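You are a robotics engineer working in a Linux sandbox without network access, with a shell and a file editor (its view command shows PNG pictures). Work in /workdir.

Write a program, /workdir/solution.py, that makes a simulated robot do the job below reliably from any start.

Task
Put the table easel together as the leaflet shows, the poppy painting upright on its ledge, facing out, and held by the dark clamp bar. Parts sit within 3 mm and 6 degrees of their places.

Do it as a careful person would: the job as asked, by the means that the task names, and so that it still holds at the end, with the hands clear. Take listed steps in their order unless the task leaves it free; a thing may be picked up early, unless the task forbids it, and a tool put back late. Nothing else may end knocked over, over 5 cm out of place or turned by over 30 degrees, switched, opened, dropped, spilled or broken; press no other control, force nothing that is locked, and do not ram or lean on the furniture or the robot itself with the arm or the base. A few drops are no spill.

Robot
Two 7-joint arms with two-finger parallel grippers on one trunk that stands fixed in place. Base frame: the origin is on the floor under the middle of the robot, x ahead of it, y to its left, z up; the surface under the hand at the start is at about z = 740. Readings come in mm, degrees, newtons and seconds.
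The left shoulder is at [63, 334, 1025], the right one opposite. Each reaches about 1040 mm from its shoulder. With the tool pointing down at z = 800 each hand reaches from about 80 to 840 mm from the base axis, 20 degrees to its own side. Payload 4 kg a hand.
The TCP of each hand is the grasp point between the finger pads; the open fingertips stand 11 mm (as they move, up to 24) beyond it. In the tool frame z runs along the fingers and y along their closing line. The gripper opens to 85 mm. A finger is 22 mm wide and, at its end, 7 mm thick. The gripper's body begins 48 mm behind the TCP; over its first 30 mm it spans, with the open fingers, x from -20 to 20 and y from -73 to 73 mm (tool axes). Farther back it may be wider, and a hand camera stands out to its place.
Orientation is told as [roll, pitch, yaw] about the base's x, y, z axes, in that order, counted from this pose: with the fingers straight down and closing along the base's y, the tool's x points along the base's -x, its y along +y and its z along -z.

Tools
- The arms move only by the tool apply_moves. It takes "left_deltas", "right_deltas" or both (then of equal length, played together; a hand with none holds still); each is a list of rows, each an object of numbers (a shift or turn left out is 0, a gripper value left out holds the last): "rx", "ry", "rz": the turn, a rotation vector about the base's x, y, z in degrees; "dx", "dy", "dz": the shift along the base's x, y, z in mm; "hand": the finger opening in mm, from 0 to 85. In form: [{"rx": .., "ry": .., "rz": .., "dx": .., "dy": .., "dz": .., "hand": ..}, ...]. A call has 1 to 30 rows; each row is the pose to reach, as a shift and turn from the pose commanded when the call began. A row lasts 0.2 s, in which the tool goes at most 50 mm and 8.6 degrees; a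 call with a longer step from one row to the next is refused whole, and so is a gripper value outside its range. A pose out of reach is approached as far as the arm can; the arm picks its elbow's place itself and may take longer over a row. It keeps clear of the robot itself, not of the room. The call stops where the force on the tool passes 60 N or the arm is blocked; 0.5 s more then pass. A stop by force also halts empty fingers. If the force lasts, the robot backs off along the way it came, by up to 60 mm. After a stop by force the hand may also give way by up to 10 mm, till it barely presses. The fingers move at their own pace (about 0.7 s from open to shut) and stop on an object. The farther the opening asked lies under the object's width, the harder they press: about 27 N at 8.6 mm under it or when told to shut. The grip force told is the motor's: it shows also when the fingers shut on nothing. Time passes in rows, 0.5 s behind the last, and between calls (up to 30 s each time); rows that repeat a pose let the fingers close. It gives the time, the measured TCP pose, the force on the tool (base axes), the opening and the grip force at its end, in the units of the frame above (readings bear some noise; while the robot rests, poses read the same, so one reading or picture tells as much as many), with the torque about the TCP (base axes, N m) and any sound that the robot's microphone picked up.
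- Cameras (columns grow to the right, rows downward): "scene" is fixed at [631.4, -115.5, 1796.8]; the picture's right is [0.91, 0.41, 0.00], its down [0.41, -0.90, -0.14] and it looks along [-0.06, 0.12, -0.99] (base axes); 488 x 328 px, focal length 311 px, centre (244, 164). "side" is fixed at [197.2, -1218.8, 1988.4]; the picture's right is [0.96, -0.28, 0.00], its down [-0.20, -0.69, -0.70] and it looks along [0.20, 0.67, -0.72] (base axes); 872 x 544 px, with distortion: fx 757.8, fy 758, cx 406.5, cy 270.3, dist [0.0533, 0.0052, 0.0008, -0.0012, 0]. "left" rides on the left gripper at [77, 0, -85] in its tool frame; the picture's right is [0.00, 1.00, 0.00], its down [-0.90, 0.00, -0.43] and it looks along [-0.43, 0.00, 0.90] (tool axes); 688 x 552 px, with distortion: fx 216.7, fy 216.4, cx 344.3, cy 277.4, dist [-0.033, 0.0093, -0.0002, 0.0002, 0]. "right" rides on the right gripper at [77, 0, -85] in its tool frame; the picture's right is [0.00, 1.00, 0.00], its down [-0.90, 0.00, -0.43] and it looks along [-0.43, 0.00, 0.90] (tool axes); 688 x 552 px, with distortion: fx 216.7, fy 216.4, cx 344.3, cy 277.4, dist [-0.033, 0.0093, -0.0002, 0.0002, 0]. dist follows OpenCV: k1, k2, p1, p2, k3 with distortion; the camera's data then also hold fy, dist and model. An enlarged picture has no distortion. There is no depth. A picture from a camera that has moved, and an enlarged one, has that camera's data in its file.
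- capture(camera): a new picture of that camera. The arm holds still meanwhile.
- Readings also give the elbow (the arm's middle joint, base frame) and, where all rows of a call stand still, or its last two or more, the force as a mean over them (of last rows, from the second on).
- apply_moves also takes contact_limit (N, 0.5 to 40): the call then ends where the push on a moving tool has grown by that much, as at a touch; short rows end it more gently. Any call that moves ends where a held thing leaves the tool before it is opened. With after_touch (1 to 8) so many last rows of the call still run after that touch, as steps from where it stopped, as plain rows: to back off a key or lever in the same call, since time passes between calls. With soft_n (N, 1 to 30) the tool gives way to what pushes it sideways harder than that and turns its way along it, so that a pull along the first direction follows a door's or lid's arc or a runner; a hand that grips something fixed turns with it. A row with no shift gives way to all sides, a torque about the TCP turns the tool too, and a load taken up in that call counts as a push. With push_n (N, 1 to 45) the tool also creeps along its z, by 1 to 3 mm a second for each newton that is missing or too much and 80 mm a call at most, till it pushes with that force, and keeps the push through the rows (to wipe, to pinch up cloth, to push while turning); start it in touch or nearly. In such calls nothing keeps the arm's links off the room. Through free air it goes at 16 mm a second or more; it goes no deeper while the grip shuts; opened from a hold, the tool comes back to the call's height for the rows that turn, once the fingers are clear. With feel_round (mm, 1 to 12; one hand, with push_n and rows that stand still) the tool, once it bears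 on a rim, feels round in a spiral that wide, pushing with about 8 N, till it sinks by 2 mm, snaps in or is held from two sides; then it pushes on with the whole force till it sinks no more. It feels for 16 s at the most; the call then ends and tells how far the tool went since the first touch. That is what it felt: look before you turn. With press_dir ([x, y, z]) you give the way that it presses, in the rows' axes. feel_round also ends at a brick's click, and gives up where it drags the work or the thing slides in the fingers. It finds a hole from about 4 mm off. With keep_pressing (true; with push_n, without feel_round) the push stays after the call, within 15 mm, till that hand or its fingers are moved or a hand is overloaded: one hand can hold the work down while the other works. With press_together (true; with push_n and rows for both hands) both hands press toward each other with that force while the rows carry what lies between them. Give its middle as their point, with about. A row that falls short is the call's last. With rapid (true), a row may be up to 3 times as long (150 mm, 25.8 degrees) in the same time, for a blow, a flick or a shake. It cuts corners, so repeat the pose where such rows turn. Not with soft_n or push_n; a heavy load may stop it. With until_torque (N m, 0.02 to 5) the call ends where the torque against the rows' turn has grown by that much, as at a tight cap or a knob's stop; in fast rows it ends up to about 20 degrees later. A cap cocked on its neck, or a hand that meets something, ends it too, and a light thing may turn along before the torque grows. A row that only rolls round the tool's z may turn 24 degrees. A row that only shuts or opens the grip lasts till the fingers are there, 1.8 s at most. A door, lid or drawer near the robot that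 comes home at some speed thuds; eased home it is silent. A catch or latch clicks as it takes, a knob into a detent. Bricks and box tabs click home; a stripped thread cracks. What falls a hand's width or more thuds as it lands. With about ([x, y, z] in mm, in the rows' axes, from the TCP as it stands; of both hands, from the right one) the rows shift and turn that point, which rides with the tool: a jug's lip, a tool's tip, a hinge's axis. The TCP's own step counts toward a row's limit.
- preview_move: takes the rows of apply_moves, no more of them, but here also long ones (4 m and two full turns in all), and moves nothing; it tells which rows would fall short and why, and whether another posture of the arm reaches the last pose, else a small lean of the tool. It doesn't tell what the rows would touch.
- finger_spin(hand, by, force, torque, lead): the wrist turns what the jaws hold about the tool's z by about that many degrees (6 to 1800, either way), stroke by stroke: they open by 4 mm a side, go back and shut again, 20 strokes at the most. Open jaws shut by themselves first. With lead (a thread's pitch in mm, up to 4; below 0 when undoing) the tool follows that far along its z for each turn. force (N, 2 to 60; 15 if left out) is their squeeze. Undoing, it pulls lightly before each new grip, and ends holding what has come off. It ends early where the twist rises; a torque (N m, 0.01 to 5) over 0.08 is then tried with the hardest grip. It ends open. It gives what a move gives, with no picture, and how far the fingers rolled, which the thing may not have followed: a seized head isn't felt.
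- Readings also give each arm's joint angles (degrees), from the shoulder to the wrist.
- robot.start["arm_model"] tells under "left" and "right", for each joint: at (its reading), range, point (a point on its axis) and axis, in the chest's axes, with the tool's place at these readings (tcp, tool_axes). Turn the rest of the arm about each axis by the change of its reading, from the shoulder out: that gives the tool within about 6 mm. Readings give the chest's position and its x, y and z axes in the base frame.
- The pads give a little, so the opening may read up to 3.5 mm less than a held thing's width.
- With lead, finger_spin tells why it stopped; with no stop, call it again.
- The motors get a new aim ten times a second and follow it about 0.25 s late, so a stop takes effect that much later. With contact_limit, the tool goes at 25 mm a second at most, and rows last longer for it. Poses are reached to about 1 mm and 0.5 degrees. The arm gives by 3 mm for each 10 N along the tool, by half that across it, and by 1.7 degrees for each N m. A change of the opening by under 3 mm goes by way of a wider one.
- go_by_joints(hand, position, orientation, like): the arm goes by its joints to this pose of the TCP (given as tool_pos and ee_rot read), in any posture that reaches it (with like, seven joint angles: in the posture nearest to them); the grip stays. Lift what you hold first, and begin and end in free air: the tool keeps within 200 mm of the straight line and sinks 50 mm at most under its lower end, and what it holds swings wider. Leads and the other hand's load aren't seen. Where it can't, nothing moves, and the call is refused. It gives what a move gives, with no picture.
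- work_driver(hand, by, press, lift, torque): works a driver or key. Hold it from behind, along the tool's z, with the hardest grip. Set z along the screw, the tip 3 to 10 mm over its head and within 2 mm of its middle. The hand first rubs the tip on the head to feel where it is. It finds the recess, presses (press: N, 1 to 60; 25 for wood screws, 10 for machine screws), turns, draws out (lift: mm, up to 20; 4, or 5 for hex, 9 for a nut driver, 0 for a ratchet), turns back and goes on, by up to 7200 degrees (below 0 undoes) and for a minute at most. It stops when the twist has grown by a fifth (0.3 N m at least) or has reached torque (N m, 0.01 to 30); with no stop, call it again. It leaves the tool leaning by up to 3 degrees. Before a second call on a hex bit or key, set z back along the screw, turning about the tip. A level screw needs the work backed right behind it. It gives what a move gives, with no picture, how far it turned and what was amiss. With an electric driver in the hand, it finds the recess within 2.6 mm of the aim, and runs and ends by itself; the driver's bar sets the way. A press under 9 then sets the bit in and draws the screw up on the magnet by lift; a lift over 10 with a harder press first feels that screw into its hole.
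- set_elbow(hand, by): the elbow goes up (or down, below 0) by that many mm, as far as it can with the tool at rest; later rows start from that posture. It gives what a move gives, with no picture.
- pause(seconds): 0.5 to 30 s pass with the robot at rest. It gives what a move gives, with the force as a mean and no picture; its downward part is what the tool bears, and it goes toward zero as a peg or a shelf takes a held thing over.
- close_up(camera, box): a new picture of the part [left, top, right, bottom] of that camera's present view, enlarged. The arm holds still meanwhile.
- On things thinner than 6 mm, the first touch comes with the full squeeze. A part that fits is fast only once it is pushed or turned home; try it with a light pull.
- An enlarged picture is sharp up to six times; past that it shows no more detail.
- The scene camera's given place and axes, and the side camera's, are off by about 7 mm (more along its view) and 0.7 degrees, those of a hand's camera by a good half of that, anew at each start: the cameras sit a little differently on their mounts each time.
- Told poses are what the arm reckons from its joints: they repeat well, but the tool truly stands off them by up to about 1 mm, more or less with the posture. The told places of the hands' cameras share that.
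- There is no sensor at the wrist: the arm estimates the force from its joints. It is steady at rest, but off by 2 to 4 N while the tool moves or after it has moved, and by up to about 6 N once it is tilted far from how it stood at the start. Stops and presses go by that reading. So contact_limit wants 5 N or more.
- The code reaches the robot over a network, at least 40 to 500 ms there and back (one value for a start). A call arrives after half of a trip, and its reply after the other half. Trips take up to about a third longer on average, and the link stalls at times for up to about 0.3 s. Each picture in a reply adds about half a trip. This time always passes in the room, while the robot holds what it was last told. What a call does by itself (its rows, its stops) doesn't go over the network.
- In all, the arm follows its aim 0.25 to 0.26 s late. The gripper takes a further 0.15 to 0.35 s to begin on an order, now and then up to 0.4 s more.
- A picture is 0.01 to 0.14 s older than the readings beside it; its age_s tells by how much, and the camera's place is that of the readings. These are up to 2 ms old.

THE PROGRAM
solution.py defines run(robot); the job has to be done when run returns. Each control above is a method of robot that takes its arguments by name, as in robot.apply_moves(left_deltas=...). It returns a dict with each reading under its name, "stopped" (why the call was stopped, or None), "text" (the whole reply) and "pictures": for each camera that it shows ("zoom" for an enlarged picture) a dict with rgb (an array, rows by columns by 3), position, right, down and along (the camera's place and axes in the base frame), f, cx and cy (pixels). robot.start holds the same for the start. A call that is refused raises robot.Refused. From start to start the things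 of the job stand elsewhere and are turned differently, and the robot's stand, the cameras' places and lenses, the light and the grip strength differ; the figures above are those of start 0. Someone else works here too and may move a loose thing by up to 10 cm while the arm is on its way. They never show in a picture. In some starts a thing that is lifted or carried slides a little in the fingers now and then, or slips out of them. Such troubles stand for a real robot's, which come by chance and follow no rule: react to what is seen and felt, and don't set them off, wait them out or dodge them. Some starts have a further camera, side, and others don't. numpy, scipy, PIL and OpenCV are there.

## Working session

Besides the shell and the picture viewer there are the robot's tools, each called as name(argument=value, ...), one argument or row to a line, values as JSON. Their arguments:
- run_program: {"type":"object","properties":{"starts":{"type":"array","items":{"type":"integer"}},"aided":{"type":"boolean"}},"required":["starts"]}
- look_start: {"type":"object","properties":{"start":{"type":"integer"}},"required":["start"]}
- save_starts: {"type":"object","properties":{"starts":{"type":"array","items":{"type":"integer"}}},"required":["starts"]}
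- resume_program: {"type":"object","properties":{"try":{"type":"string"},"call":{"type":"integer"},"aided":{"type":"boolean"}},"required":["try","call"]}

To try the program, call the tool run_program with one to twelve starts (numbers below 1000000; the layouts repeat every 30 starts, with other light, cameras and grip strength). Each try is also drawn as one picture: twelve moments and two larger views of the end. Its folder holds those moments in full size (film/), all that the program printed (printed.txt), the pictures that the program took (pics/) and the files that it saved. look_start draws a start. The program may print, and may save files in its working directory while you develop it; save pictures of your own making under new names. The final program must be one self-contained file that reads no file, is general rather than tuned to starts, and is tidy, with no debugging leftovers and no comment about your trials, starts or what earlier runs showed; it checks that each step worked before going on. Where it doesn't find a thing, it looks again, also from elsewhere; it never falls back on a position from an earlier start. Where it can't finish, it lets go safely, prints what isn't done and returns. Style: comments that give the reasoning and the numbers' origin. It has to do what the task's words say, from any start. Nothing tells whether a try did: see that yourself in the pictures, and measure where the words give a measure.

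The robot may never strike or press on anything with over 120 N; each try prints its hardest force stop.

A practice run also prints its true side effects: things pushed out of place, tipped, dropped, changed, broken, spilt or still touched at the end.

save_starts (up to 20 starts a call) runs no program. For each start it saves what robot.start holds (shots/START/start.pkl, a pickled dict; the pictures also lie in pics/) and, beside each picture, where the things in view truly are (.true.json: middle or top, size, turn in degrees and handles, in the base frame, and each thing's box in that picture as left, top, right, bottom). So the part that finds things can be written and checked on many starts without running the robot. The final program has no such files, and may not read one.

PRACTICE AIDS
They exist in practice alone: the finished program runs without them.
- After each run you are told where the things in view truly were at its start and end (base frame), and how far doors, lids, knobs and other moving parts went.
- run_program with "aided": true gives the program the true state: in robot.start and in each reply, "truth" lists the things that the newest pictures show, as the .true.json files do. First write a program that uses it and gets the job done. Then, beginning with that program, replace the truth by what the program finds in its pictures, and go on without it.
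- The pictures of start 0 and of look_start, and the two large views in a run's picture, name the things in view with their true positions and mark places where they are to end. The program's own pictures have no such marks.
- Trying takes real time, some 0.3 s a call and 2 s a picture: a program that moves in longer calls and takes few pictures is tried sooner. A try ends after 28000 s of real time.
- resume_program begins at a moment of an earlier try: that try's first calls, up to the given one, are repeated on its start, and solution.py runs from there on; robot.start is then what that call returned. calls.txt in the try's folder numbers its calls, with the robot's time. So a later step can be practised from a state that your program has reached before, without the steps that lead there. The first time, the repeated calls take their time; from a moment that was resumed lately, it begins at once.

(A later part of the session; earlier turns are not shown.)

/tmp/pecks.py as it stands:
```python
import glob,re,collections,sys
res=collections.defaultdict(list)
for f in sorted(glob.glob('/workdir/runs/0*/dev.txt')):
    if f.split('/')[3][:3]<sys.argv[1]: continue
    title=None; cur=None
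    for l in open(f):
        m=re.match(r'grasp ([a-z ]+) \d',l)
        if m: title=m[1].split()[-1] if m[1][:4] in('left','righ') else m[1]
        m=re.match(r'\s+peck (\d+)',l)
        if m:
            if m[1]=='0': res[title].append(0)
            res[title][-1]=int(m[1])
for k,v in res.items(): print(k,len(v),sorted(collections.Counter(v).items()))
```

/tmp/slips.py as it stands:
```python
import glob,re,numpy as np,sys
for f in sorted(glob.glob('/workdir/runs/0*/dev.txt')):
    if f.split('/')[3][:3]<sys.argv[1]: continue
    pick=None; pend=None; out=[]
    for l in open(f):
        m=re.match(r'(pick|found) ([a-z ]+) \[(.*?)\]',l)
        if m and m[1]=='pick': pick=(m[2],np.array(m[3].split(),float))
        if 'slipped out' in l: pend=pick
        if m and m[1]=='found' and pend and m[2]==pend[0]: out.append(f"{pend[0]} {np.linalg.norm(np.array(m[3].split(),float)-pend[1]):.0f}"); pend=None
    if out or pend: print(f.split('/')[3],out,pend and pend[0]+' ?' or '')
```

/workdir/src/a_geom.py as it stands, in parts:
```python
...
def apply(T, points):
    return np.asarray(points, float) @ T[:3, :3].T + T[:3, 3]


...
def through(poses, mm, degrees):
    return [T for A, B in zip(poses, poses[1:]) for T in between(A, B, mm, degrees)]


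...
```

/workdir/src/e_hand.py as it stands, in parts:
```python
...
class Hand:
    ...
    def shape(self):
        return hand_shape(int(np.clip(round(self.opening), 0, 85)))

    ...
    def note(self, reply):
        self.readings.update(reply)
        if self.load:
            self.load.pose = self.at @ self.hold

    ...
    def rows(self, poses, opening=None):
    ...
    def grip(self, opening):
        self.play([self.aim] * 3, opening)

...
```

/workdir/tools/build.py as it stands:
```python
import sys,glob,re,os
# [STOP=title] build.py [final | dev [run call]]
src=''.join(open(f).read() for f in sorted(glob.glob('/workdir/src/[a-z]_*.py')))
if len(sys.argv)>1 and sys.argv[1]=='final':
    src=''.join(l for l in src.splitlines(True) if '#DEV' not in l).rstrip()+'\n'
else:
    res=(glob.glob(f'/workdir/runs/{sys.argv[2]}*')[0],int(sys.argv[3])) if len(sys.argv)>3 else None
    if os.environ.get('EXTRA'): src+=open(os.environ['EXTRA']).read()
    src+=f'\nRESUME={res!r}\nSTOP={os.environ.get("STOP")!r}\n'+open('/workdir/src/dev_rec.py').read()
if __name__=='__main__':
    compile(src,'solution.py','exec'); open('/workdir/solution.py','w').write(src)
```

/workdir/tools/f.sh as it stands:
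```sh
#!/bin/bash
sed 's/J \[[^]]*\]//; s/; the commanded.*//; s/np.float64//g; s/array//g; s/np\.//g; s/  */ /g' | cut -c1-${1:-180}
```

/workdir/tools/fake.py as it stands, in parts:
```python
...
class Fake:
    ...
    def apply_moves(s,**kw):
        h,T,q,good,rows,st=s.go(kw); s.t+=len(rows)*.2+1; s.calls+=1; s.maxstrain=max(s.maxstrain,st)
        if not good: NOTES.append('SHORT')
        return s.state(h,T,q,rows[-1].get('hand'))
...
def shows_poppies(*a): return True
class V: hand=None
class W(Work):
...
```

```bash
cd /workdir; sed -i 's/^class V: hand=None/class V: hand=None; camera=np.eye(4); place=staticmethod(lambda:0)/' tools/fake.py; for s in 38 39 26; do echo == $s; grep "^The\|^aside\|^pick clamp\|^found clamp\|^pick ledge\|^found ledge\|^grasp clamp\|^grasp ledge" runs/035_start$s/dev.txt | tools/f.sh 150; done; python3 /tmp/pecks.py 035; python3 /tmp/slips.py 035; grep -h "^CHECKPOINT" -m1 runs/035*/dev.txt | tr '\n' ' '
```

```text
== 38
found ledge [526.75 371.48 769.59] [ 3.8 -0.26 0.11] (0.94, 809) err [0.75 0.48 0.59]
found clamp bar [664.64 396.02 762.35] [ -0.32 1.89 170.6 ] (0.97, 506) err [ 0.64 1.02 -0.65]
grasp ledge 3 6 4
pick ledge [526.77 371.34 769.44] [ 4.07 -0.1 0.99] (0.98, 400) err [-0.23 0.34 0.44]
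grasp clamp bar 5 10 1
pick clamp bar [664.95 396.1 762.85] [ -0.45 1.33 177.87] (0.25, 286) err [ 0.95 51.1 -0.15]
The clamp bar: it no longer lies where it was seen.
found clamp bar [663.38 344.85 761.68] [ -0.57 -1.8 178.01] (0.98, 547) err [-0.62 -0.15 -1.32]
grasp clamp bar 5 10 2
pick clamp bar [663.49 345.07 762.14] [ -1.3 -3.08 178.03] (1.0, 268) err [-0.51 0.07 -0.86]
The easel is together and has been checked.
== 39
found ledge [492.6 369.73 770.37] [ 0.1 -0.02 0.04] (0.94, 911) err [ 0.6 -0.27 0.37]
found clamp bar [657.3 386.05 759.84] [ 10.22 7.94 -102.19] (1.0, 549) err [0.3 0.05 0.84]
grasp ledge 3 6 4
pick ledge [492.3 369.8 770.5] [-0. 0.2 0.02] (0.99, 400) err [ 0.3 -0.2 0.5]
grasp clamp bar 4 8 0
pick clamp bar [656.86 386.16 760.16] [ 9.93 7.48 -102.3 ] (1.0, 268) err [-0.14 0.16 1.16]
The clamp bar: it slipped out of the fingers.
found clamp bar NOT FOUND
found clamp bar [602.44 363.32 778.41] [116.2 -20.86 116.67] (0.97, 472) err [ 0.44 -0.68 0.41]
aside [-0. -1. -0.] 180 3 3 None False
aside [-0. -1. -0.] 90 3 3 None False
aside [-0. -1. -0.] -90 3 3 2 [ 11.63 -2.06 48.68 41.14 -88.63 -69.4 ]
pick clamp bar [602.63 363.95 778.25] [116.27 -20.83 116.6 ] (0.98, 184) err [ 0.63 -0.05 0.25]
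The clamp bar: it had to be set down otherwise first.
aside [0. 0. 1.] 180 3 3 1 [-202.54 -252.48 -78.43 -42.61 -119.29 127.89]
pick clamp bar [611.94 356.52 832.79] [ -20.9 -116.29 116.1 ] (0.99, 216) err [-0.06 -0.48 -0.21]
The clamp bar: it had to be set down otherwise first.
grasp clamp bar 5 10 6
pick clamp bar [401.37 113.1 759.22] [ 0.58 4.45 -21.67] (0.94, 286) err [ 0.37 -0.9 0.22]
The clamp bar: it slipped out of the fingers.
found clamp bar [401.48 111.69 759.78] [ 1.81 9.48 -23.61] (0.99, 560) err [ 0.48 -0.31 0.78]
grasp clamp bar 3 6 2
pick clamp bar [400.98 111.92 759.04] [ 1.87 9.59 -23.68] (0.99, 286) err [-0.02 -0.08 0.04]
The easel is together and has been checked.
== 26
found ledge [550.16 354.89 771.18] [ 0.51 0.11 -179.47] (0.96, 884) err [0.16 0.89 1.18]
found clamp bar [637.82 293.27 763.43] [ -0.27 -0.02 -177.88] (0.92, 564) err [-0.18 0.27 0.43]
The left post: it slipped out of the fingers.
grasp ledge 3 0 None
grasp ledge 3 0 None
aside [0. 0. 1.] 0 3 3 0 [ 0. 20. 0. 0. 0. 0.]
pick ledge [550.07 355.07 770.6 ] [ 0.41 -0.3 -179.52] (0.97, 415) err [0.07 1.07 0.6 ]
The ledge: it had to be set down otherwise first.
grasp ledge 3 0 None
grasp ledge 3 0 None
aside [0. 0. 1.] 0 3 3 0 [-40.8 -9.47 0.36 -3.69 0.03 0. ]
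pick ledge [550.26 374.15 770.2 ] [ 0.3 6.15 -179.43] (0.97, 415) err [-0.74 0.15 0.2 ]
The ledge: it had to be set down otherwise first.
grasp ledge 3 6 2
pick ledge [510.38 361.11 770.61] [ -0.05 -0.14 -179.5 ] (0.98, 400) err [0.38 0.11 0.61]
grasp clamp bar 5 10 0
pick clamp bar [637.76 293.33 763.26] [ 0.28 -1.91 -178.18] (1.0, 268) err [-0.24 0.33 0.26]
The top rail: it slipped out of the fingers.
The easel is together and has been checked.
post 24 [(0, 22), (1, 2)]
peg 24 [(0, 23), (2, 1)]
ledge 24 [(0, 24)]
painting 12 [(0, 12)]
clamp bar 24 [(0, 23), (3, 1)]
top rail 12 [(0, 11), (7, 1)]
035_start18 ['post 8', 'peg 10'] 
035_start26 ['post 10', 'top rail 58'] 
035_start32 ['post 5', 'top rail 30'] 
035_start34 ['post 12'] 
035_start39 ['clamp bar 62', 'clamp bar 2'] 
CHECKPOINT 53 cpu 101 CHECKPOINT 50 cpu 88 CHECKPOINT 54 cpu 77 CHECKPOINT 51 cpu 79 CHECKPOINT 57 cpu 90 CHECKPOINT 50 cpu 78 CHECKPOINT 50 cpu 84 CHECKPOINT 53 cpu 91 CHECKPOINT 50 cpu 68 CHECKPOINT 54 cpu 101 CHECKPOINT 50 cpu 85 CHECKPOINT 74 cpu 180 
```

View /workdir/runs/035_start39/film.png

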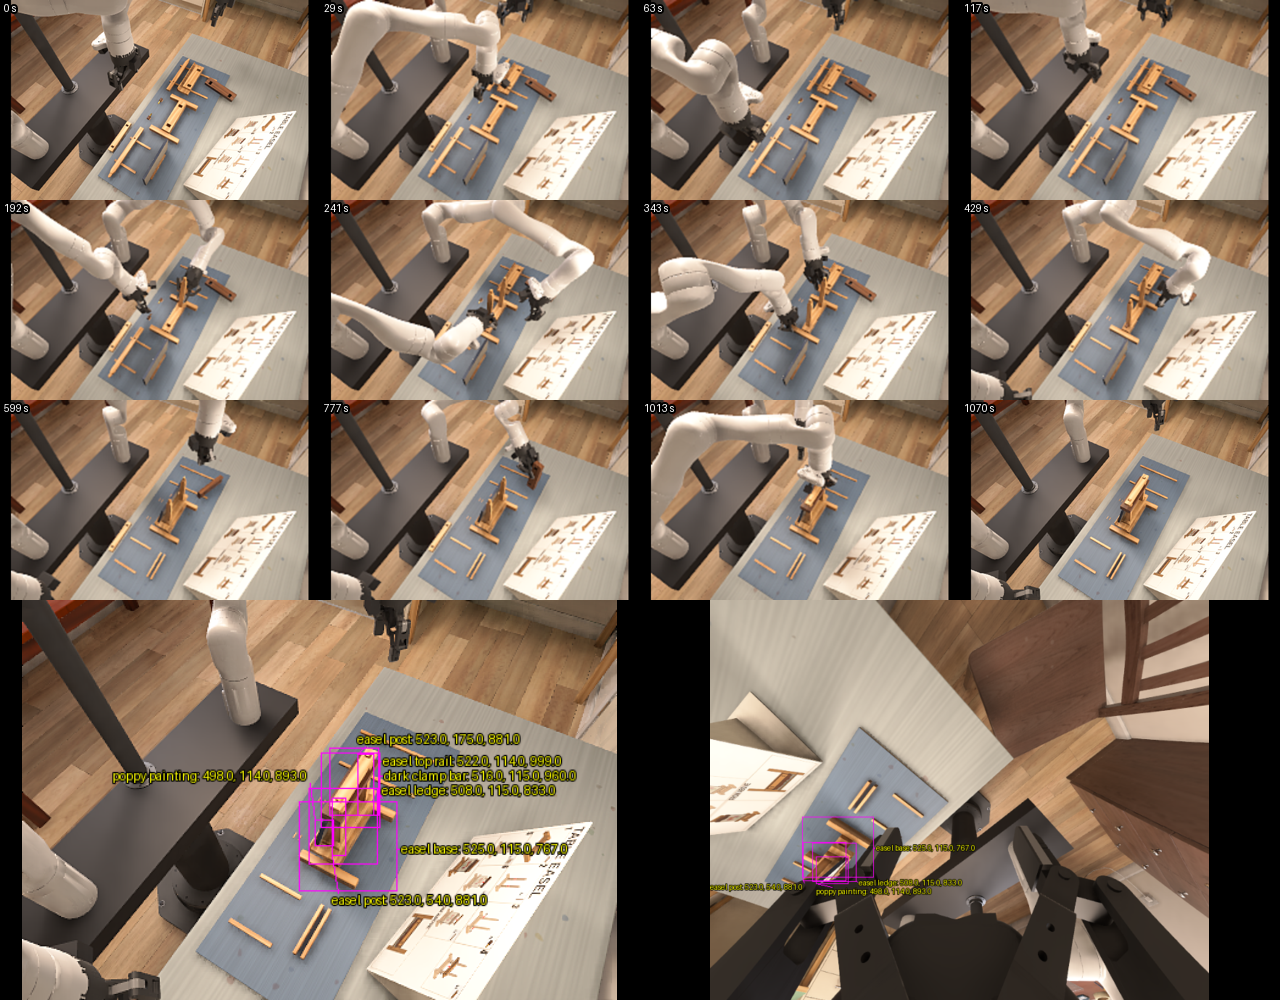

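```bash
cd /workdir && grep "^found\|cand top" runs/035_start54/dev.txt | tools/f.sh 120 | awk '/found/ || $(NF-2)>0.7' | head -30; f=$(grep -l "peck 7" runs/035*/dev.txt); echo $f; grep -B32 -A6 "peck 7" $f | grep -v moved | tools/f.sh 140
```

```text
found ledge [542.21 170.63 770.41] [0.28 0.18 0.01] (0.96, 901) err [0.21 0.63 0.41]
found post [ 469.78 -338.91 762.96] [ 0.1 127.06 -127.41] (0.98, 485) err [-0.22 0.09 -0.04]
found post [469.54 169.72 763.23] [-89.81 -0.13 -0.13] (0.97, 485) err [-0.46 0.72 0.23]
found painting [ 614.82 -325.01 808.45] [ -0.06 -0.13 -179.96] (0.99, 396) err [-0.18 -0.01 0.45]
found clamp bar [688.62 193.63 759.14] [ 8.51 7.56 -93.93] (1.0, 554) err [0.62 0.63 0.14]
 cand top rail [ 621.21 -312.66 767.47] 1.0 10 -5.3
found top rail NOT FOUND
found peg [465.09 -33.45 754.43] [-0.17 -0.07 -0.02] (0.97, 189) err [ 0.09 0.55 -0.57]
found peg [ 465.22 -136.2 754.4 ] [ -0.2 -0.06 178.78] (0.89, 189) err [ 0.22 -0.2 -0.6 ]
 cand top rail [ 653.56 -296.76 762.03] 0.89 125 -0.6
 cand top rail [ 653.56 -296.76 762.03] 0.89 125 -0.6
 cand top rail [ 653.25 -299.84 755.39] 0.99 197 0.1
 cand top rail [ 653.25 -299.84 755.39] 0.99 197 0.1
found top rail [ 653.25 -299.84 755.39] [-0.35 -0.05 4.82] (0.99, 197) err [0.25 0.16 0.39]
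runs/035_start42/dev.txt
 #324 t=675.0 r apply [573.7, 54.0, 1036.5] [-0.7, -12.7, 87.1] F [0.6, -1.4, 4.8] o 23.9 30.0 
 peck 0 [0. 0. 0.] [ 0.75 0.75 -1.39 0.7 -0.05 0.02]
 #325 t=676.4 r apply [572.8, 53.5, 1043.1] [-0.6, -12.1, 87.1] F [0.5, -0.1, -0.2] o 23.9 29.7 
 #326 t=678.6 r apply [573.4, 54.0, 1037.0] [-0.9, -12.4, 87.2] F [-0.2, 1.4, 3.2] o 23.9 30.0 
 peck 1 [0. 0. 0.] [ 0.52 0.6 -0.97 0.39 -0.23 0.08]
 #327 t=680.1 r apply [572.7, 53.5, 1042.7] [-0.8, -11.8, 87.1] F [-1.7, -1.3, 0.7] o 23.9 30.2 
 rel [-0.44 -0.62 22.92 0.88 -0.31 -0.59]
 #331 t=684.0 r apply [572.8, 54.6, 1036.5] [-0.4, -11.1, 87.0] F [1.1, 2.4, 4.5] o 23.9 30.2 
 peck 2 [0. 0. 0.] [-0.47 0.08 -1.45 0.2 0.12 -0.44]
 #332 t=685.5 r apply [572.8, 54.4, 1043.1] [-0.3, -10.5, 87.1] F [-1.4, 2.0, 0.9] o 23.9 29.5 
 #333 t=687.7 r apply [573.2, 53.5, 1036.7] [-0.4, -11.1, 87.5] F [1.0, 2.9, 4.2] o 23.9 30.1 
 peck 3 [ 0. -0.7 0. ] [-0.19 -1.01 -1.25 0.2 0.12 0.06]
 #334 t=689.1 r apply [573.0, 53.7, 1043.0] [-0.3, -10.5, 87.6] F [0.6, 3.2, -0.7] o 23.9 29.7 
 #335 t=691.4 r apply [573.7, 55.0, 1038.1] [-0.6, -10.3, 87.6] F [0.3, 1.5, 5.5] o 23.9 30.3 
 peck 4 [-0. 0.7 -0. ] [ 0.37 0.11 -0.04 -0.61 -0.05 0.13]
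 #336 t=692.8 r apply [573.7, 54.9, 1042.6] [-0.3, -10.5, 87.6] F [-1.0, 1.0, 2.1] o 23.9 29.1 
 #337 t=695.0 r apply [573.5, 53.7, 1036.7] [-0.4, -11.1, 87.5] F [0.2, 1.0, 5.6] o 23.9 29.7 
 peck 5 [ 0. -1.4 0. ] [ 0.11 -0.81 -1.25 0.2 0.12 0.06]
 #338 t=696.4 r apply [573.3, 53.3, 1042.6] [-0.3, -10.5, 87.6] F [-0.7, 1.3, -0.4] o 23.9 29.5 
 #339 t=698.6 r apply [573.5, 55.8, 1037.9] [-0.6, -10.3, 87.6] F [-0.6, 2.0, 4.9] o 23.9 30.4 
 peck 6 [-0. 1.4 -0. ] [ 0.17 0.91 -0.24 -0.61 -0.05 0.13]
 #340 t=700.1 r apply [573.0, 55.9, 1042.6] [-0.3, -10.5, 87.6] F [0.2, 1.3, 0.5] o 23.9 29.8 
 rel [ 1.23 2.49 22.84 0.51 0.05 -1.62]
 #344 t=704.2 r apply [571.5, 53.3, 1034.3] [-0.2, -9.8, 89.1] F [0.4, 0.2, 0.3] o 23.9 29.9 
 peck 7 [ 0. -0.35 0. ] [-0.49 -0.47 -3.63 -0.19 0.17 -0.04]
 #345 t=705.9 r apply [572.1, 53.6, 1020.4] [-0.3, -10.1, 89.1] F [1.1, 1.6, 2.4] o 23.9 30.2 {'contact_limit': 10}
 #346 t=707.5 r apply [572.4, 53.8, 1020.2] [-0.6, -10.2, 89.2] F [-0.2, 1.5, 8.4] o 23.9 29.5 {'contact_limit': 8.0}
 #347 t=708.5 r apply [571.8, 53.2, 1020.5] [-0.2, -10.0, 89.1] F [-0.2, 1.1, 2.5] o 23.9 29.7 
```

```bash
cd /workdir && cat > /tmp/grem.py <<'E'

GREM = dict(painting=(0, 170))
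_rng = None
_move = Hand.move
def _grem_move(hand, path, opening=None, pace=1.0):
    global _rng
    if _rng is None: _rng = np.random.default_rng(int(np.asarray(hand.lens['rgb']).sum()) + SALT)
    if hand.load and hand.load.name in GREM and pace == 0.6:
        mm = _rng.uniform(*GREM.pop(hand.load.name))
        dense = through([hand.aim] + path, 5, 1.5)
        _move(hand, dense[:min(len(dense), 1 + int(mm / 5))], None, pace)
        print('The gremlin drops', hand.load.name, 'after', round(mm), apply(hand.load.pose, hand.load.shape.middle).round())
        hand.note(hand.robot.apply_moves(**hand.rows([hand.aim] * 2, hand.opening + 4)))
        hand.grip(0)
    _move(hand, path, opening, pace)
Hand.move = _grem_move
SALT = 0
E
EXTRA=/tmp/grem.py STOP=painting python3 tools/build.py dev && echo ok
```

```text
ok
```

run_program(
  starts=[35,41,42,43,53,54,25,28,29,19],
  aided=true,
)

```text
start 35: the program ran to its end; ended at 610 s after 303 calls; force stops 0; side effects: none; picture: runs/036_start35/film.png
truly, at the start (base frame, mm): easel post middle [420.0, 219.0, 763.0], turned 91.0 degrees; easel peg middle [415.0, 16.0, 755.0], turned -164.0 degrees; easel post middle [420.0, -289.0, 763.0], turned 89.0 degrees; easel peg middle [415.0, -86.0, 755.0], turned -164.0 degrees; easel ledge middle [492.0, 220.0, 770.0], turned -90.0 degrees; poppy painting middle [565.0, -275.0, 808.0], turned -90.0 degrees; dark clamp bar middle [614.0, 216.0, 763.0], turned -66.0 degrees; easel top rail middle [363.0, -316.0, 752.0], turned 91.0 degrees; easel base middle [525.0, -35.0, 767.0], turned -90.0 degrees; table easel drawing board middle [520.0, -35.0, 751.0], turned -90.0 degrees; table easel leaflet middle [810.0, -93.0, 873.0], turned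 -85.0 degrees
truly, at the end (base frame, mm): easel post middle [523.0, 26.0, 881.0], turned 90.0 degrees; easel peg middle [524.0, 33.0, 813.0], turned 166.0 degrees; easel post middle [523.0, -95.0, 881.0], turned 90.0 degrees; easel peg middle [524.0, -103.0, 813.0], turned 15.0 degrees; easel ledge middle [508.0, -35.0, 834.0], turned -90.0 degrees; poppy painting middle [497.0, -35.0, 893.0], turned -90.0 degrees; dark clamp bar middle [614.0, 216.0, 763.0], turned -66.0 degrees; easel top rail middle [363.0, -316.0, 752.0], turned 90.0 degrees
The gremlin drops painting after 40 [ 565. -274.  893.]
The painting: it slipped out of the fingers.
cpu 133 real 842

start 41: the program ran to its end; ended at 756 s after 328 calls; force stops 0; side effects: none; picture: runs/036_start41/film.png
truly, at the start (base frame, mm): easel post middle [320.0, 219.0, 763.0], turned 86.0 degrees; easel peg middle [315.0, 16.0, 755.0], turned -164.0 degrees; easel post middle [320.0, -289.0, 763.0], turned 94.0 degrees; easel peg middle [315.0, -86.0, 755.0], turned -164.0 degrees; easel ledge middle [392.0, 220.0, 770.0], turned -90.0 degrees; poppy painting middle [465.0, -275.0, 808.0], turned -90.0 degrees; dark clamp bar middle [556.0, 232.0, 759.0], turned 6.0 degrees; easel top rail middle [376.0, -348.0, 763.0], turned 98.0 degrees; easel base middle [425.0, -35.0, 767.0], turned -90.0 degrees; table easel drawing board middle [420.0, -35.0, 751.0], turned -90.0 degrees; table easel leaflet middle [693.0, -98.0, 873.0], turned -87.0 degrees
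truly, at the end (base frame, mm): easel post middle [424.0, 26.0, 881.0], turned 90.0 degrees; easel peg middle [425.0, 33.0, 813.0], turned 166.0 degrees; easel post middle [423.0, -95.0, 881.0], turned 90.0 degrees; easel peg middle [425.0, -103.0, 813.0], turned 15.0 degrees; easel ledge middle [409.0, -34.0, 834.0], turned -90.0 degrees; poppy painting middle [398.0, -34.0, 893.0], turned -90.0 degrees; dark clamp bar middle [556.0, 232.0, 759.0], turned 6.0 degrees; easel top rail middle [376.0, -348.0, 763.0], turned 98.0 degrees
The gremlin drops painting after 6 [ 465. -275.  862.]
The painting: it slipped out of the fingers.
cpu 242 real 1072

start 42: the program ran to its end; ended at 633 s after 296 calls; force stops 0; side effects: none; picture: runs/036_start42/film.png
truly, at the start (base frame, mm): easel post middle [470.0, 319.0, 763.0], turned 87.0 degrees; easel peg middle [465.0, 116.0, 755.0], turned -164.0 degrees; easel post middle [470.0, -189.0, 763.0], turned 92.0 degrees; easel peg middle [465.0, 14.0, 755.0], turned -164.0 degrees; easel ledge middle [542.0, 320.0, 770.0], turned -90.0 degrees; poppy painting middle [615.0, -175.0, 808.0], turned -90.0 degrees; dark clamp bar middle [685.0, 355.0, 763.0], turned 95.0 degrees; easel top rail middle [537.0, -273.0, 761.0], turned 86.0 degrees; easel base middle [575.0, 65.0, 767.0], turned -90.0 degrees; table easel drawing board middle [570.0, 65.0, 751.0], turned -90.0 degrees
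truly, at the end (base frame, mm): easel post middle [576.0, 126.0, 881.0], turned 90.0 degrees; easel peg middle [577.0, 134.0, 813.0], turned 166.0 degrees; easel post middle [575.0, 5.0, 881.0], turned 90.0 degrees; easel peg middle [576.0, -3.0, 813.0], turned 14.0 degrees; easel ledge middle [560.0, 66.0, 834.0], turned -90.0 degrees; poppy painting middle [550.0, 66.0, 893.0], turned -90.0 degrees; dark clamp bar middle [685.0, 355.0, 763.0], turned 95.0 degrees; easel top rail middle [537.0, -273.0, 761.0], turned 86.0 degrees
The gremlin drops painting after 17 [ 612. -174.  874.]
The painting: it slipped out of the fingers.
cpu 138 real 861

start 43: the program ran to its end; ended at 679 s after 295 calls; force stops 0; side effects: none; picture: runs/036_start43/film.png
truly, at the start (base frame, mm): easel post middle [420.0, 219.0, 763.0], turned 86.0 degrees; easel peg middle [415.0, 16.0, 755.0], turned -164.0 degrees; easel post middle [420.0, -289.0, 763.0], turned 94.0 degrees; easel peg middle [415.0, -86.0, 755.0], turned -164.0 degrees; easel ledge middle [492.0, 220.0, 770.0], turned -90.0 degrees; poppy painting middle [565.0, -275.0, 808.0], turned -90.0 degrees; dark clamp bar middle [677.0, 240.0, 759.0], turned -2.0 degrees; easel top rail middle [480.0, -285.0, 763.0], turned -90.0 degrees; easel base middle [525.0, -35.0, 767.0], turned -90.0 degrees; table easel drawing board middle [520.0, -35.0, 751.0], turned -90.0 degrees; table easel leaflet middle [832.0, -106.0, 873.0], turned -84.0 degrees
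truly, at the end (base frame, mm): easel post middle [524.0, 26.0, 881.0], turned 90.0 degrees; easel peg middle [525.0, 34.0, 813.0], turned 166.0 degrees; easel post middle [523.0, -95.0, 881.0], turned 90.0 degrees; easel peg middle [525.0, -103.0, 813.0], turned 14.0 degrees; easel ledge middle [509.0, -35.0, 834.0], turned -90.0 degrees; poppy painting middle [498.0, -35.0, 893.0], turned -90.0 degrees; dark clamp bar middle [677.0, 240.0, 758.0], turned -2.0 degrees; easel top rail middle [480.0, -285.0, 763.0], turned -90.0 degrees
The gremlin drops painting after 150 [ 565. -275. 1008.]
The painting: it slipped out of the fingers.
cpu 148 real 896

start 53: the program ran to its end; ended at 604 s after 292 calls; force stops 0; side effects: none; picture: runs/036_start53/film.png
truly, at the start (base frame, mm): easel post middle [420.0, 369.0, 763.0], turned 86.0 degrees; easel peg middle [415.0, 166.0, 755.0], turned -164.0 degrees; easel post middle [420.0, -139.0, 763.0], turned 94.0 degrees; easel peg middle [415.0, 64.0, 755.0], turned -164.0 degrees; easel ledge middle [492.0, 370.0, 770.0], turned -90.0 degrees; poppy painting middle [565.0, -125.0, 808.0], turned -90.0 degrees; dark clamp bar middle [639.0, 450.0, 763.0], turned 133.0 degrees; easel top rail middle [352.0, -151.0, 747.0], turned 87.0 degrees; easel base middle [525.0, 115.0, 767.0], turned -90.0 degrees; table easel drawing board middle [520.0, 115.0, 751.0], turned -90.0 degrees
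truly, at the end (base frame, mm): easel post middle [525.0, 175.0, 881.0], turned 90.0 degrees; easel peg middle [527.0, 183.0, 813.0], turned 165.0 degrees; easel post middle [525.0, 54.0, 881.0], turned 90.0 degrees; easel peg middle [526.0, 47.0, 813.0], turned 13.0 degrees; easel ledge middle [510.0, 115.0, 834.0], turned -90.0 degrees; poppy painting middle [499.0, 116.0, 893.0], turned -90.0 degrees; dark clamp bar middle [639.0, 450.0, 763.0], turned 133.0 degrees; easel top rail middle [352.0, -151.0, 747.0], turned 87.0 degrees; easel base middle [526.0, 115.0, 767.0], turned -90.0 degrees
The gremlin drops painting after 9 [ 565. -125.  863.]
The painting: it slipped out of the fingers.
cpu 117 real 791

start 54: the program ran to its end; ended at 1316 s after 524 calls; force stops 0; side effects: none; picture: runs/036_start54/film.png
truly, at the start (base frame, mm): easel post middle [470.0, 169.0, 763.0], turned 83.0 degrees; easel peg middle [465.0, -34.0, 755.0], turned -164.0 degrees; easel post middle [470.0, -339.0, 763.0], turned 96.0 degrees; easel peg middle [465.0, -136.0, 755.0], turned -164.0 degrees; easel ledge middle [542.0, 170.0, 770.0], turned -90.0 degrees; poppy painting middle [615.0, -325.0, 808.0], turned -90.0 degrees; dark clamp bar middle [688.0, 193.0, 759.0], turned 176.0 degrees; easel top rail middle [653.0, -300.0, 755.0], turned 95.0 degrees; easel base middle [575.0, -85.0, 767.0], turned -90.0 degrees; table easel drawing board middle [570.0, -85.0, 751.0], turned -90.0 degrees
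truly, at the end (base frame, mm): easel post middle [576.0, -23.0, 881.0], turned 90.0 degrees; easel peg middle [577.0, -15.0, 813.0], turned 166.0 degrees; easel post middle [576.0, -144.0, 881.0], turned 90.0 degrees; easel peg middle [577.0, -151.0, 813.0], turned 15.0 degrees; easel ledge middle [561.0, -83.0, 834.0], turned -90.0 degrees; poppy painting middle [698.0, -299.0, 760.0], turned -93.0 degrees; dark clamp bar middle [688.0, 193.0, 759.0], turned 176.0 degrees; easel top rail middle [653.0, -300.0, 755.0], turned 95.0 degrees
ngers.
The painting: the fingers shut to 0 mm, not 10.
The painting: the fingers shut to 0 mm, not 10.
The painting: there is no way to take it.
The painting: there is no way to take it.
The painting: there is no way to take it.
The painting: there is no way to take it.
The painting: there is no way to take it.
The painting: there is no way to take it.
The painting: there is no way to take it.
Not done: painting, clamp bar, top rail (10 tries at the painting came to nothing).
cpu 1043 real 2271

start 25: the program ran to its end; ended at 626 s after 345 calls; force stops 0; side effects: none; picture: runs/036_start25/film.png
truly, at the start (base frame, mm): easel post middle [320.0, 319.0, 763.0], turned 87.0 degrees; easel peg middle [315.0, 116.0, 755.0], turned -164.0 degrees; easel post middle [320.0, -189.0, 763.0], turned 92.0 degrees; easel peg middle [315.0, 14.0, 755.0], turned -164.0 degrees; easel ledge middle [392.0, 320.0, 770.0], turned -90.0 degrees; poppy painting middle [465.0, -175.0, 808.0], turned -90.0 degrees; dark clamp bar middle [525.0, 305.0, 761.0], turned 121.0 degrees; easel top rail middle [414.0, -223.0, 759.0], turned -87.0 degrees; easel base middle [425.0, 65.0, 767.0], turned -90.0 degrees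; table easel drawing board middle [420.0, 65.0, 751.0], turned -90.0 degrees; table easel leaflet middle [735.0, 108.0, 873.0], turned -84.0 degrees
truly, at the end (base frame, mm): easel post middle [423.0, 125.0, 881.0], turned 90.0 degrees; easel peg middle [424.0, 133.0, 813.0], turned 168.0 degrees; easel post middle [423.0, 4.0, 881.0], turned 90.0 degrees; easel peg middle [424.0, -3.0, 813.0], turned 15.0 degrees; easel ledge middle [408.0, 65.0, 834.0], turned -90.0 degrees; poppy painting middle [397.0, 65.0, 893.0], turned -90.0 degrees; dark clamp bar middle [525.0, 305.0, 761.0], turned 121.0 degrees; easel top rail middle [414.0, -223.0, 759.0], turned -87.0 degrees
The gremlin drops painting after 65 [ 465. -176.  917.]
The painting: it slipped out of the fingers.
The painting: there is no way to its place.
cpu 137 real 871

start 28: the program ran to its end; ended at 576 s after 296 calls; force stops 0; side effects: none; picture: runs/036_start28/film.png
truly, at the start (base frame, mm): easel post middle [370.0, 269.0, 763.0], turned 94.0 degrees; easel peg middle [365.0, 66.0, 755.0], turned -164.0 degrees; easel post middle [370.0, -239.0, 763.0], turned 87.0 degrees; easel peg middle [365.0, -36.0, 755.0], turned -164.0 degrees; easel ledge middle [442.0, 270.0, 770.0], turned -90.0 degrees; poppy painting middle [515.0, -225.0, 808.0], turned -90.0 degrees; dark clamp bar middle [532.0, 270.0, 763.0], turned -90.0 degrees; easel top rail middle [308.0, -21.0, 752.0], turned 83.0 degrees; easel base middle [475.0, 15.0, 767.0], turned -90.0 degrees; table easel drawing board middle [470.0, 15.0, 751.0], turned -90.0 degrees; table easel leaflet middle [744.0, 66.0, 873.0], turned -90.0 degrees
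truly, at the end (base frame, mm): easel post middle [474.0, 76.0, 881.0], turned 90.0 degrees; easel peg middle [475.0, 83.0, 813.0], turned 166.0 degrees; easel post middle [474.0, -46.0, 881.0], turned 90.0 degrees; easel peg middle [475.0, -53.0, 813.0], turned 15.0 degrees; easel ledge middle [459.0, 15.0, 834.0], turned -90.0 degrees; poppy painting middle [448.0, 15.0, 893.0], turned -90.0 degrees; dark clamp bar middle [532.0, 270.0, 763.0], turned -90.0 degrees; easel top rail middle [308.0, -21.0, 752.0], turned 83.0 degrees
The gremlin drops painting after 96 [ 516. -225.  952.]
The painting: it slipped out of the fingers.
cpu 133 real 846

start 29: the program ran to its end; ended at 915 s after 394 calls; force stops 0; side effects: none; picture: runs/036_start29/film.png
truly, at the start (base frame, mm): easel post middle [370.0, 269.0, 763.0], turned 85.0 degrees; easel peg middle [365.0, 66.0, 755.0], turned -164.0 degrees; easel post middle [370.0, -239.0, 763.0], turned 94.0 degrees; easel peg middle [365.0, -36.0, 755.0], turned -164.0 degrees; easel ledge middle [455.0, 338.0, 770.0], turned 88.0 degrees; poppy painting middle [515.0, -225.0, 808.0], turned -90.0 degrees; dark clamp bar middle [591.0, 233.0, 759.0], turned 95.0 degrees; easel top rail middle [430.0, -235.0, 763.0], turned -90.0 degrees; easel base middle [475.0, 15.0, 767.0], turned -90.0 degrees; table easel drawing board middle [470.0, 15.0, 751.0], turned -90.0 degrees
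truly, at the end (base frame, mm): easel post middle [467.0, 89.0, 881.0], turned 93.0 degrees; easel peg middle [468.0, 97.0, 813.0], turned 169.0 degrees; easel post middle [472.0, -32.0, 881.0], turned 93.0 degrees; easel peg middle [474.0, -40.0, 813.0], turned 15.0 degrees; easel ledge middle [455.0, 28.0, 834.0], turned -87.0 degrees; poppy painting middle [444.0, 29.0, 893.0], turned -87.0 degrees; dark clamp bar middle [591.0, 233.0, 759.0], turned 95.0 degrees; easel top rail middle [430.0, -235.0, 763.0], turned -90.0 degrees
The gremlin drops painting after 58 [ 514. -224.  913.]
The painting: it slipped out of the fingers.
The painting: the fingers shut to 0 mm, not 10.
The painting: the fingers shut to 0 mm, not 10.
The painting: the fingers shut to 0 mm, not 10.
The painting: the fingers shut to 0 mm, not 10.
cpu 215 real 1133

start 19: the program ran to its end; ended at 547 s after 297 calls; force stops 0; side effects: none; picture: runs/036_start19/film.png
truly, at the start (base frame, mm): easel post middle [470.0, 219.0, 763.0], turned 86.0 degrees; easel peg middle [465.0, 16.0, 755.0], turned -164.0 degrees; easel post middle [470.0, -289.0, 763.0], turned 93.0 degrees; easel peg middle [465.0, -86.0, 755.0], turned -164.0 degrees; easel ledge middle [542.0, 220.0, 770.0], turned -90.0 degrees; poppy painting middle [615.0, -275.0, 808.0], turned -90.0 degrees; dark clamp bar middle [696.0, 172.0, 759.0], turned 94.0 degrees; easel top rail middle [550.0, -267.0, 763.0], turned -91.0 degrees; easel base middle [575.0, -35.0, 767.0], turned -90.0 degrees; table easel drawing board middle [570.0, -35.0, 751.0], turned -90.0 degrees
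truly, at the end (base frame, mm): easel post middle [575.0, 26.0, 881.0], turned 90.0 degrees; easel peg middle [576.0, 33.0, 813.0], turned 165.0 degrees; easel post middle [575.0, -95.0, 881.0], turned 90.0 degrees; easel peg middle [576.0, -103.0, 813.0], turned 17.0 degrees; easel ledge middle [560.0, -35.0, 834.0], turned -90.0 degrees; poppy painting middle [549.0, -35.0, 893.0], turned -90.0 degrees; dark clamp bar middle [696.0, 172.0, 759.0], turned 94.0 degrees; easel top rail middle [550.0, -267.0, 763.0], turned -91.0 degrees
The gremlin drops painting after 126 [ 606. -274.  981.]
The painting: it slipped out of the fingers.
cpu 124 real 802
```

```bash
cd /workdir && ls runs | tail -25 && wc -l src/*.py && for s in runs/036_*; do echo $s $(grep -c scoop $s/dev.txt); done
```

```text
034_start27
034_start28
034_start29
035_start18
035_start26
035_start32
035_start34
035_start35
035_start38
035_start39
035_start41
035_start42
035_start43
035_start53
035_start54
036_start19
036_start25
036_start28
036_start29
036_start35
036_start41
036_start42
036_start43
036_start53
036_start54
    86 src/a_geom.py
   151 src/b_shapes.py
   315 src/c_vision.py
    89 src/d_kin.py
    89 src/dev_rec.py
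   161 src/e_hand.py
   188 src/f_bench.py
   194 src/g_survey.py
   283 src/h_steps.py
   271 src/i_handling.py
   321 src/j_work.py
    78 src/probe_lib.py
  2226 total
runs/036_start19 0
runs/036_start25 0
runs/036_start28 0
runs/036_start29 5
runs/036_start35 0
runs/036_start41 0
runs/036_start42 1
runs/036_start43 0
runs/036_start53 0
runs/036_start54 30
```

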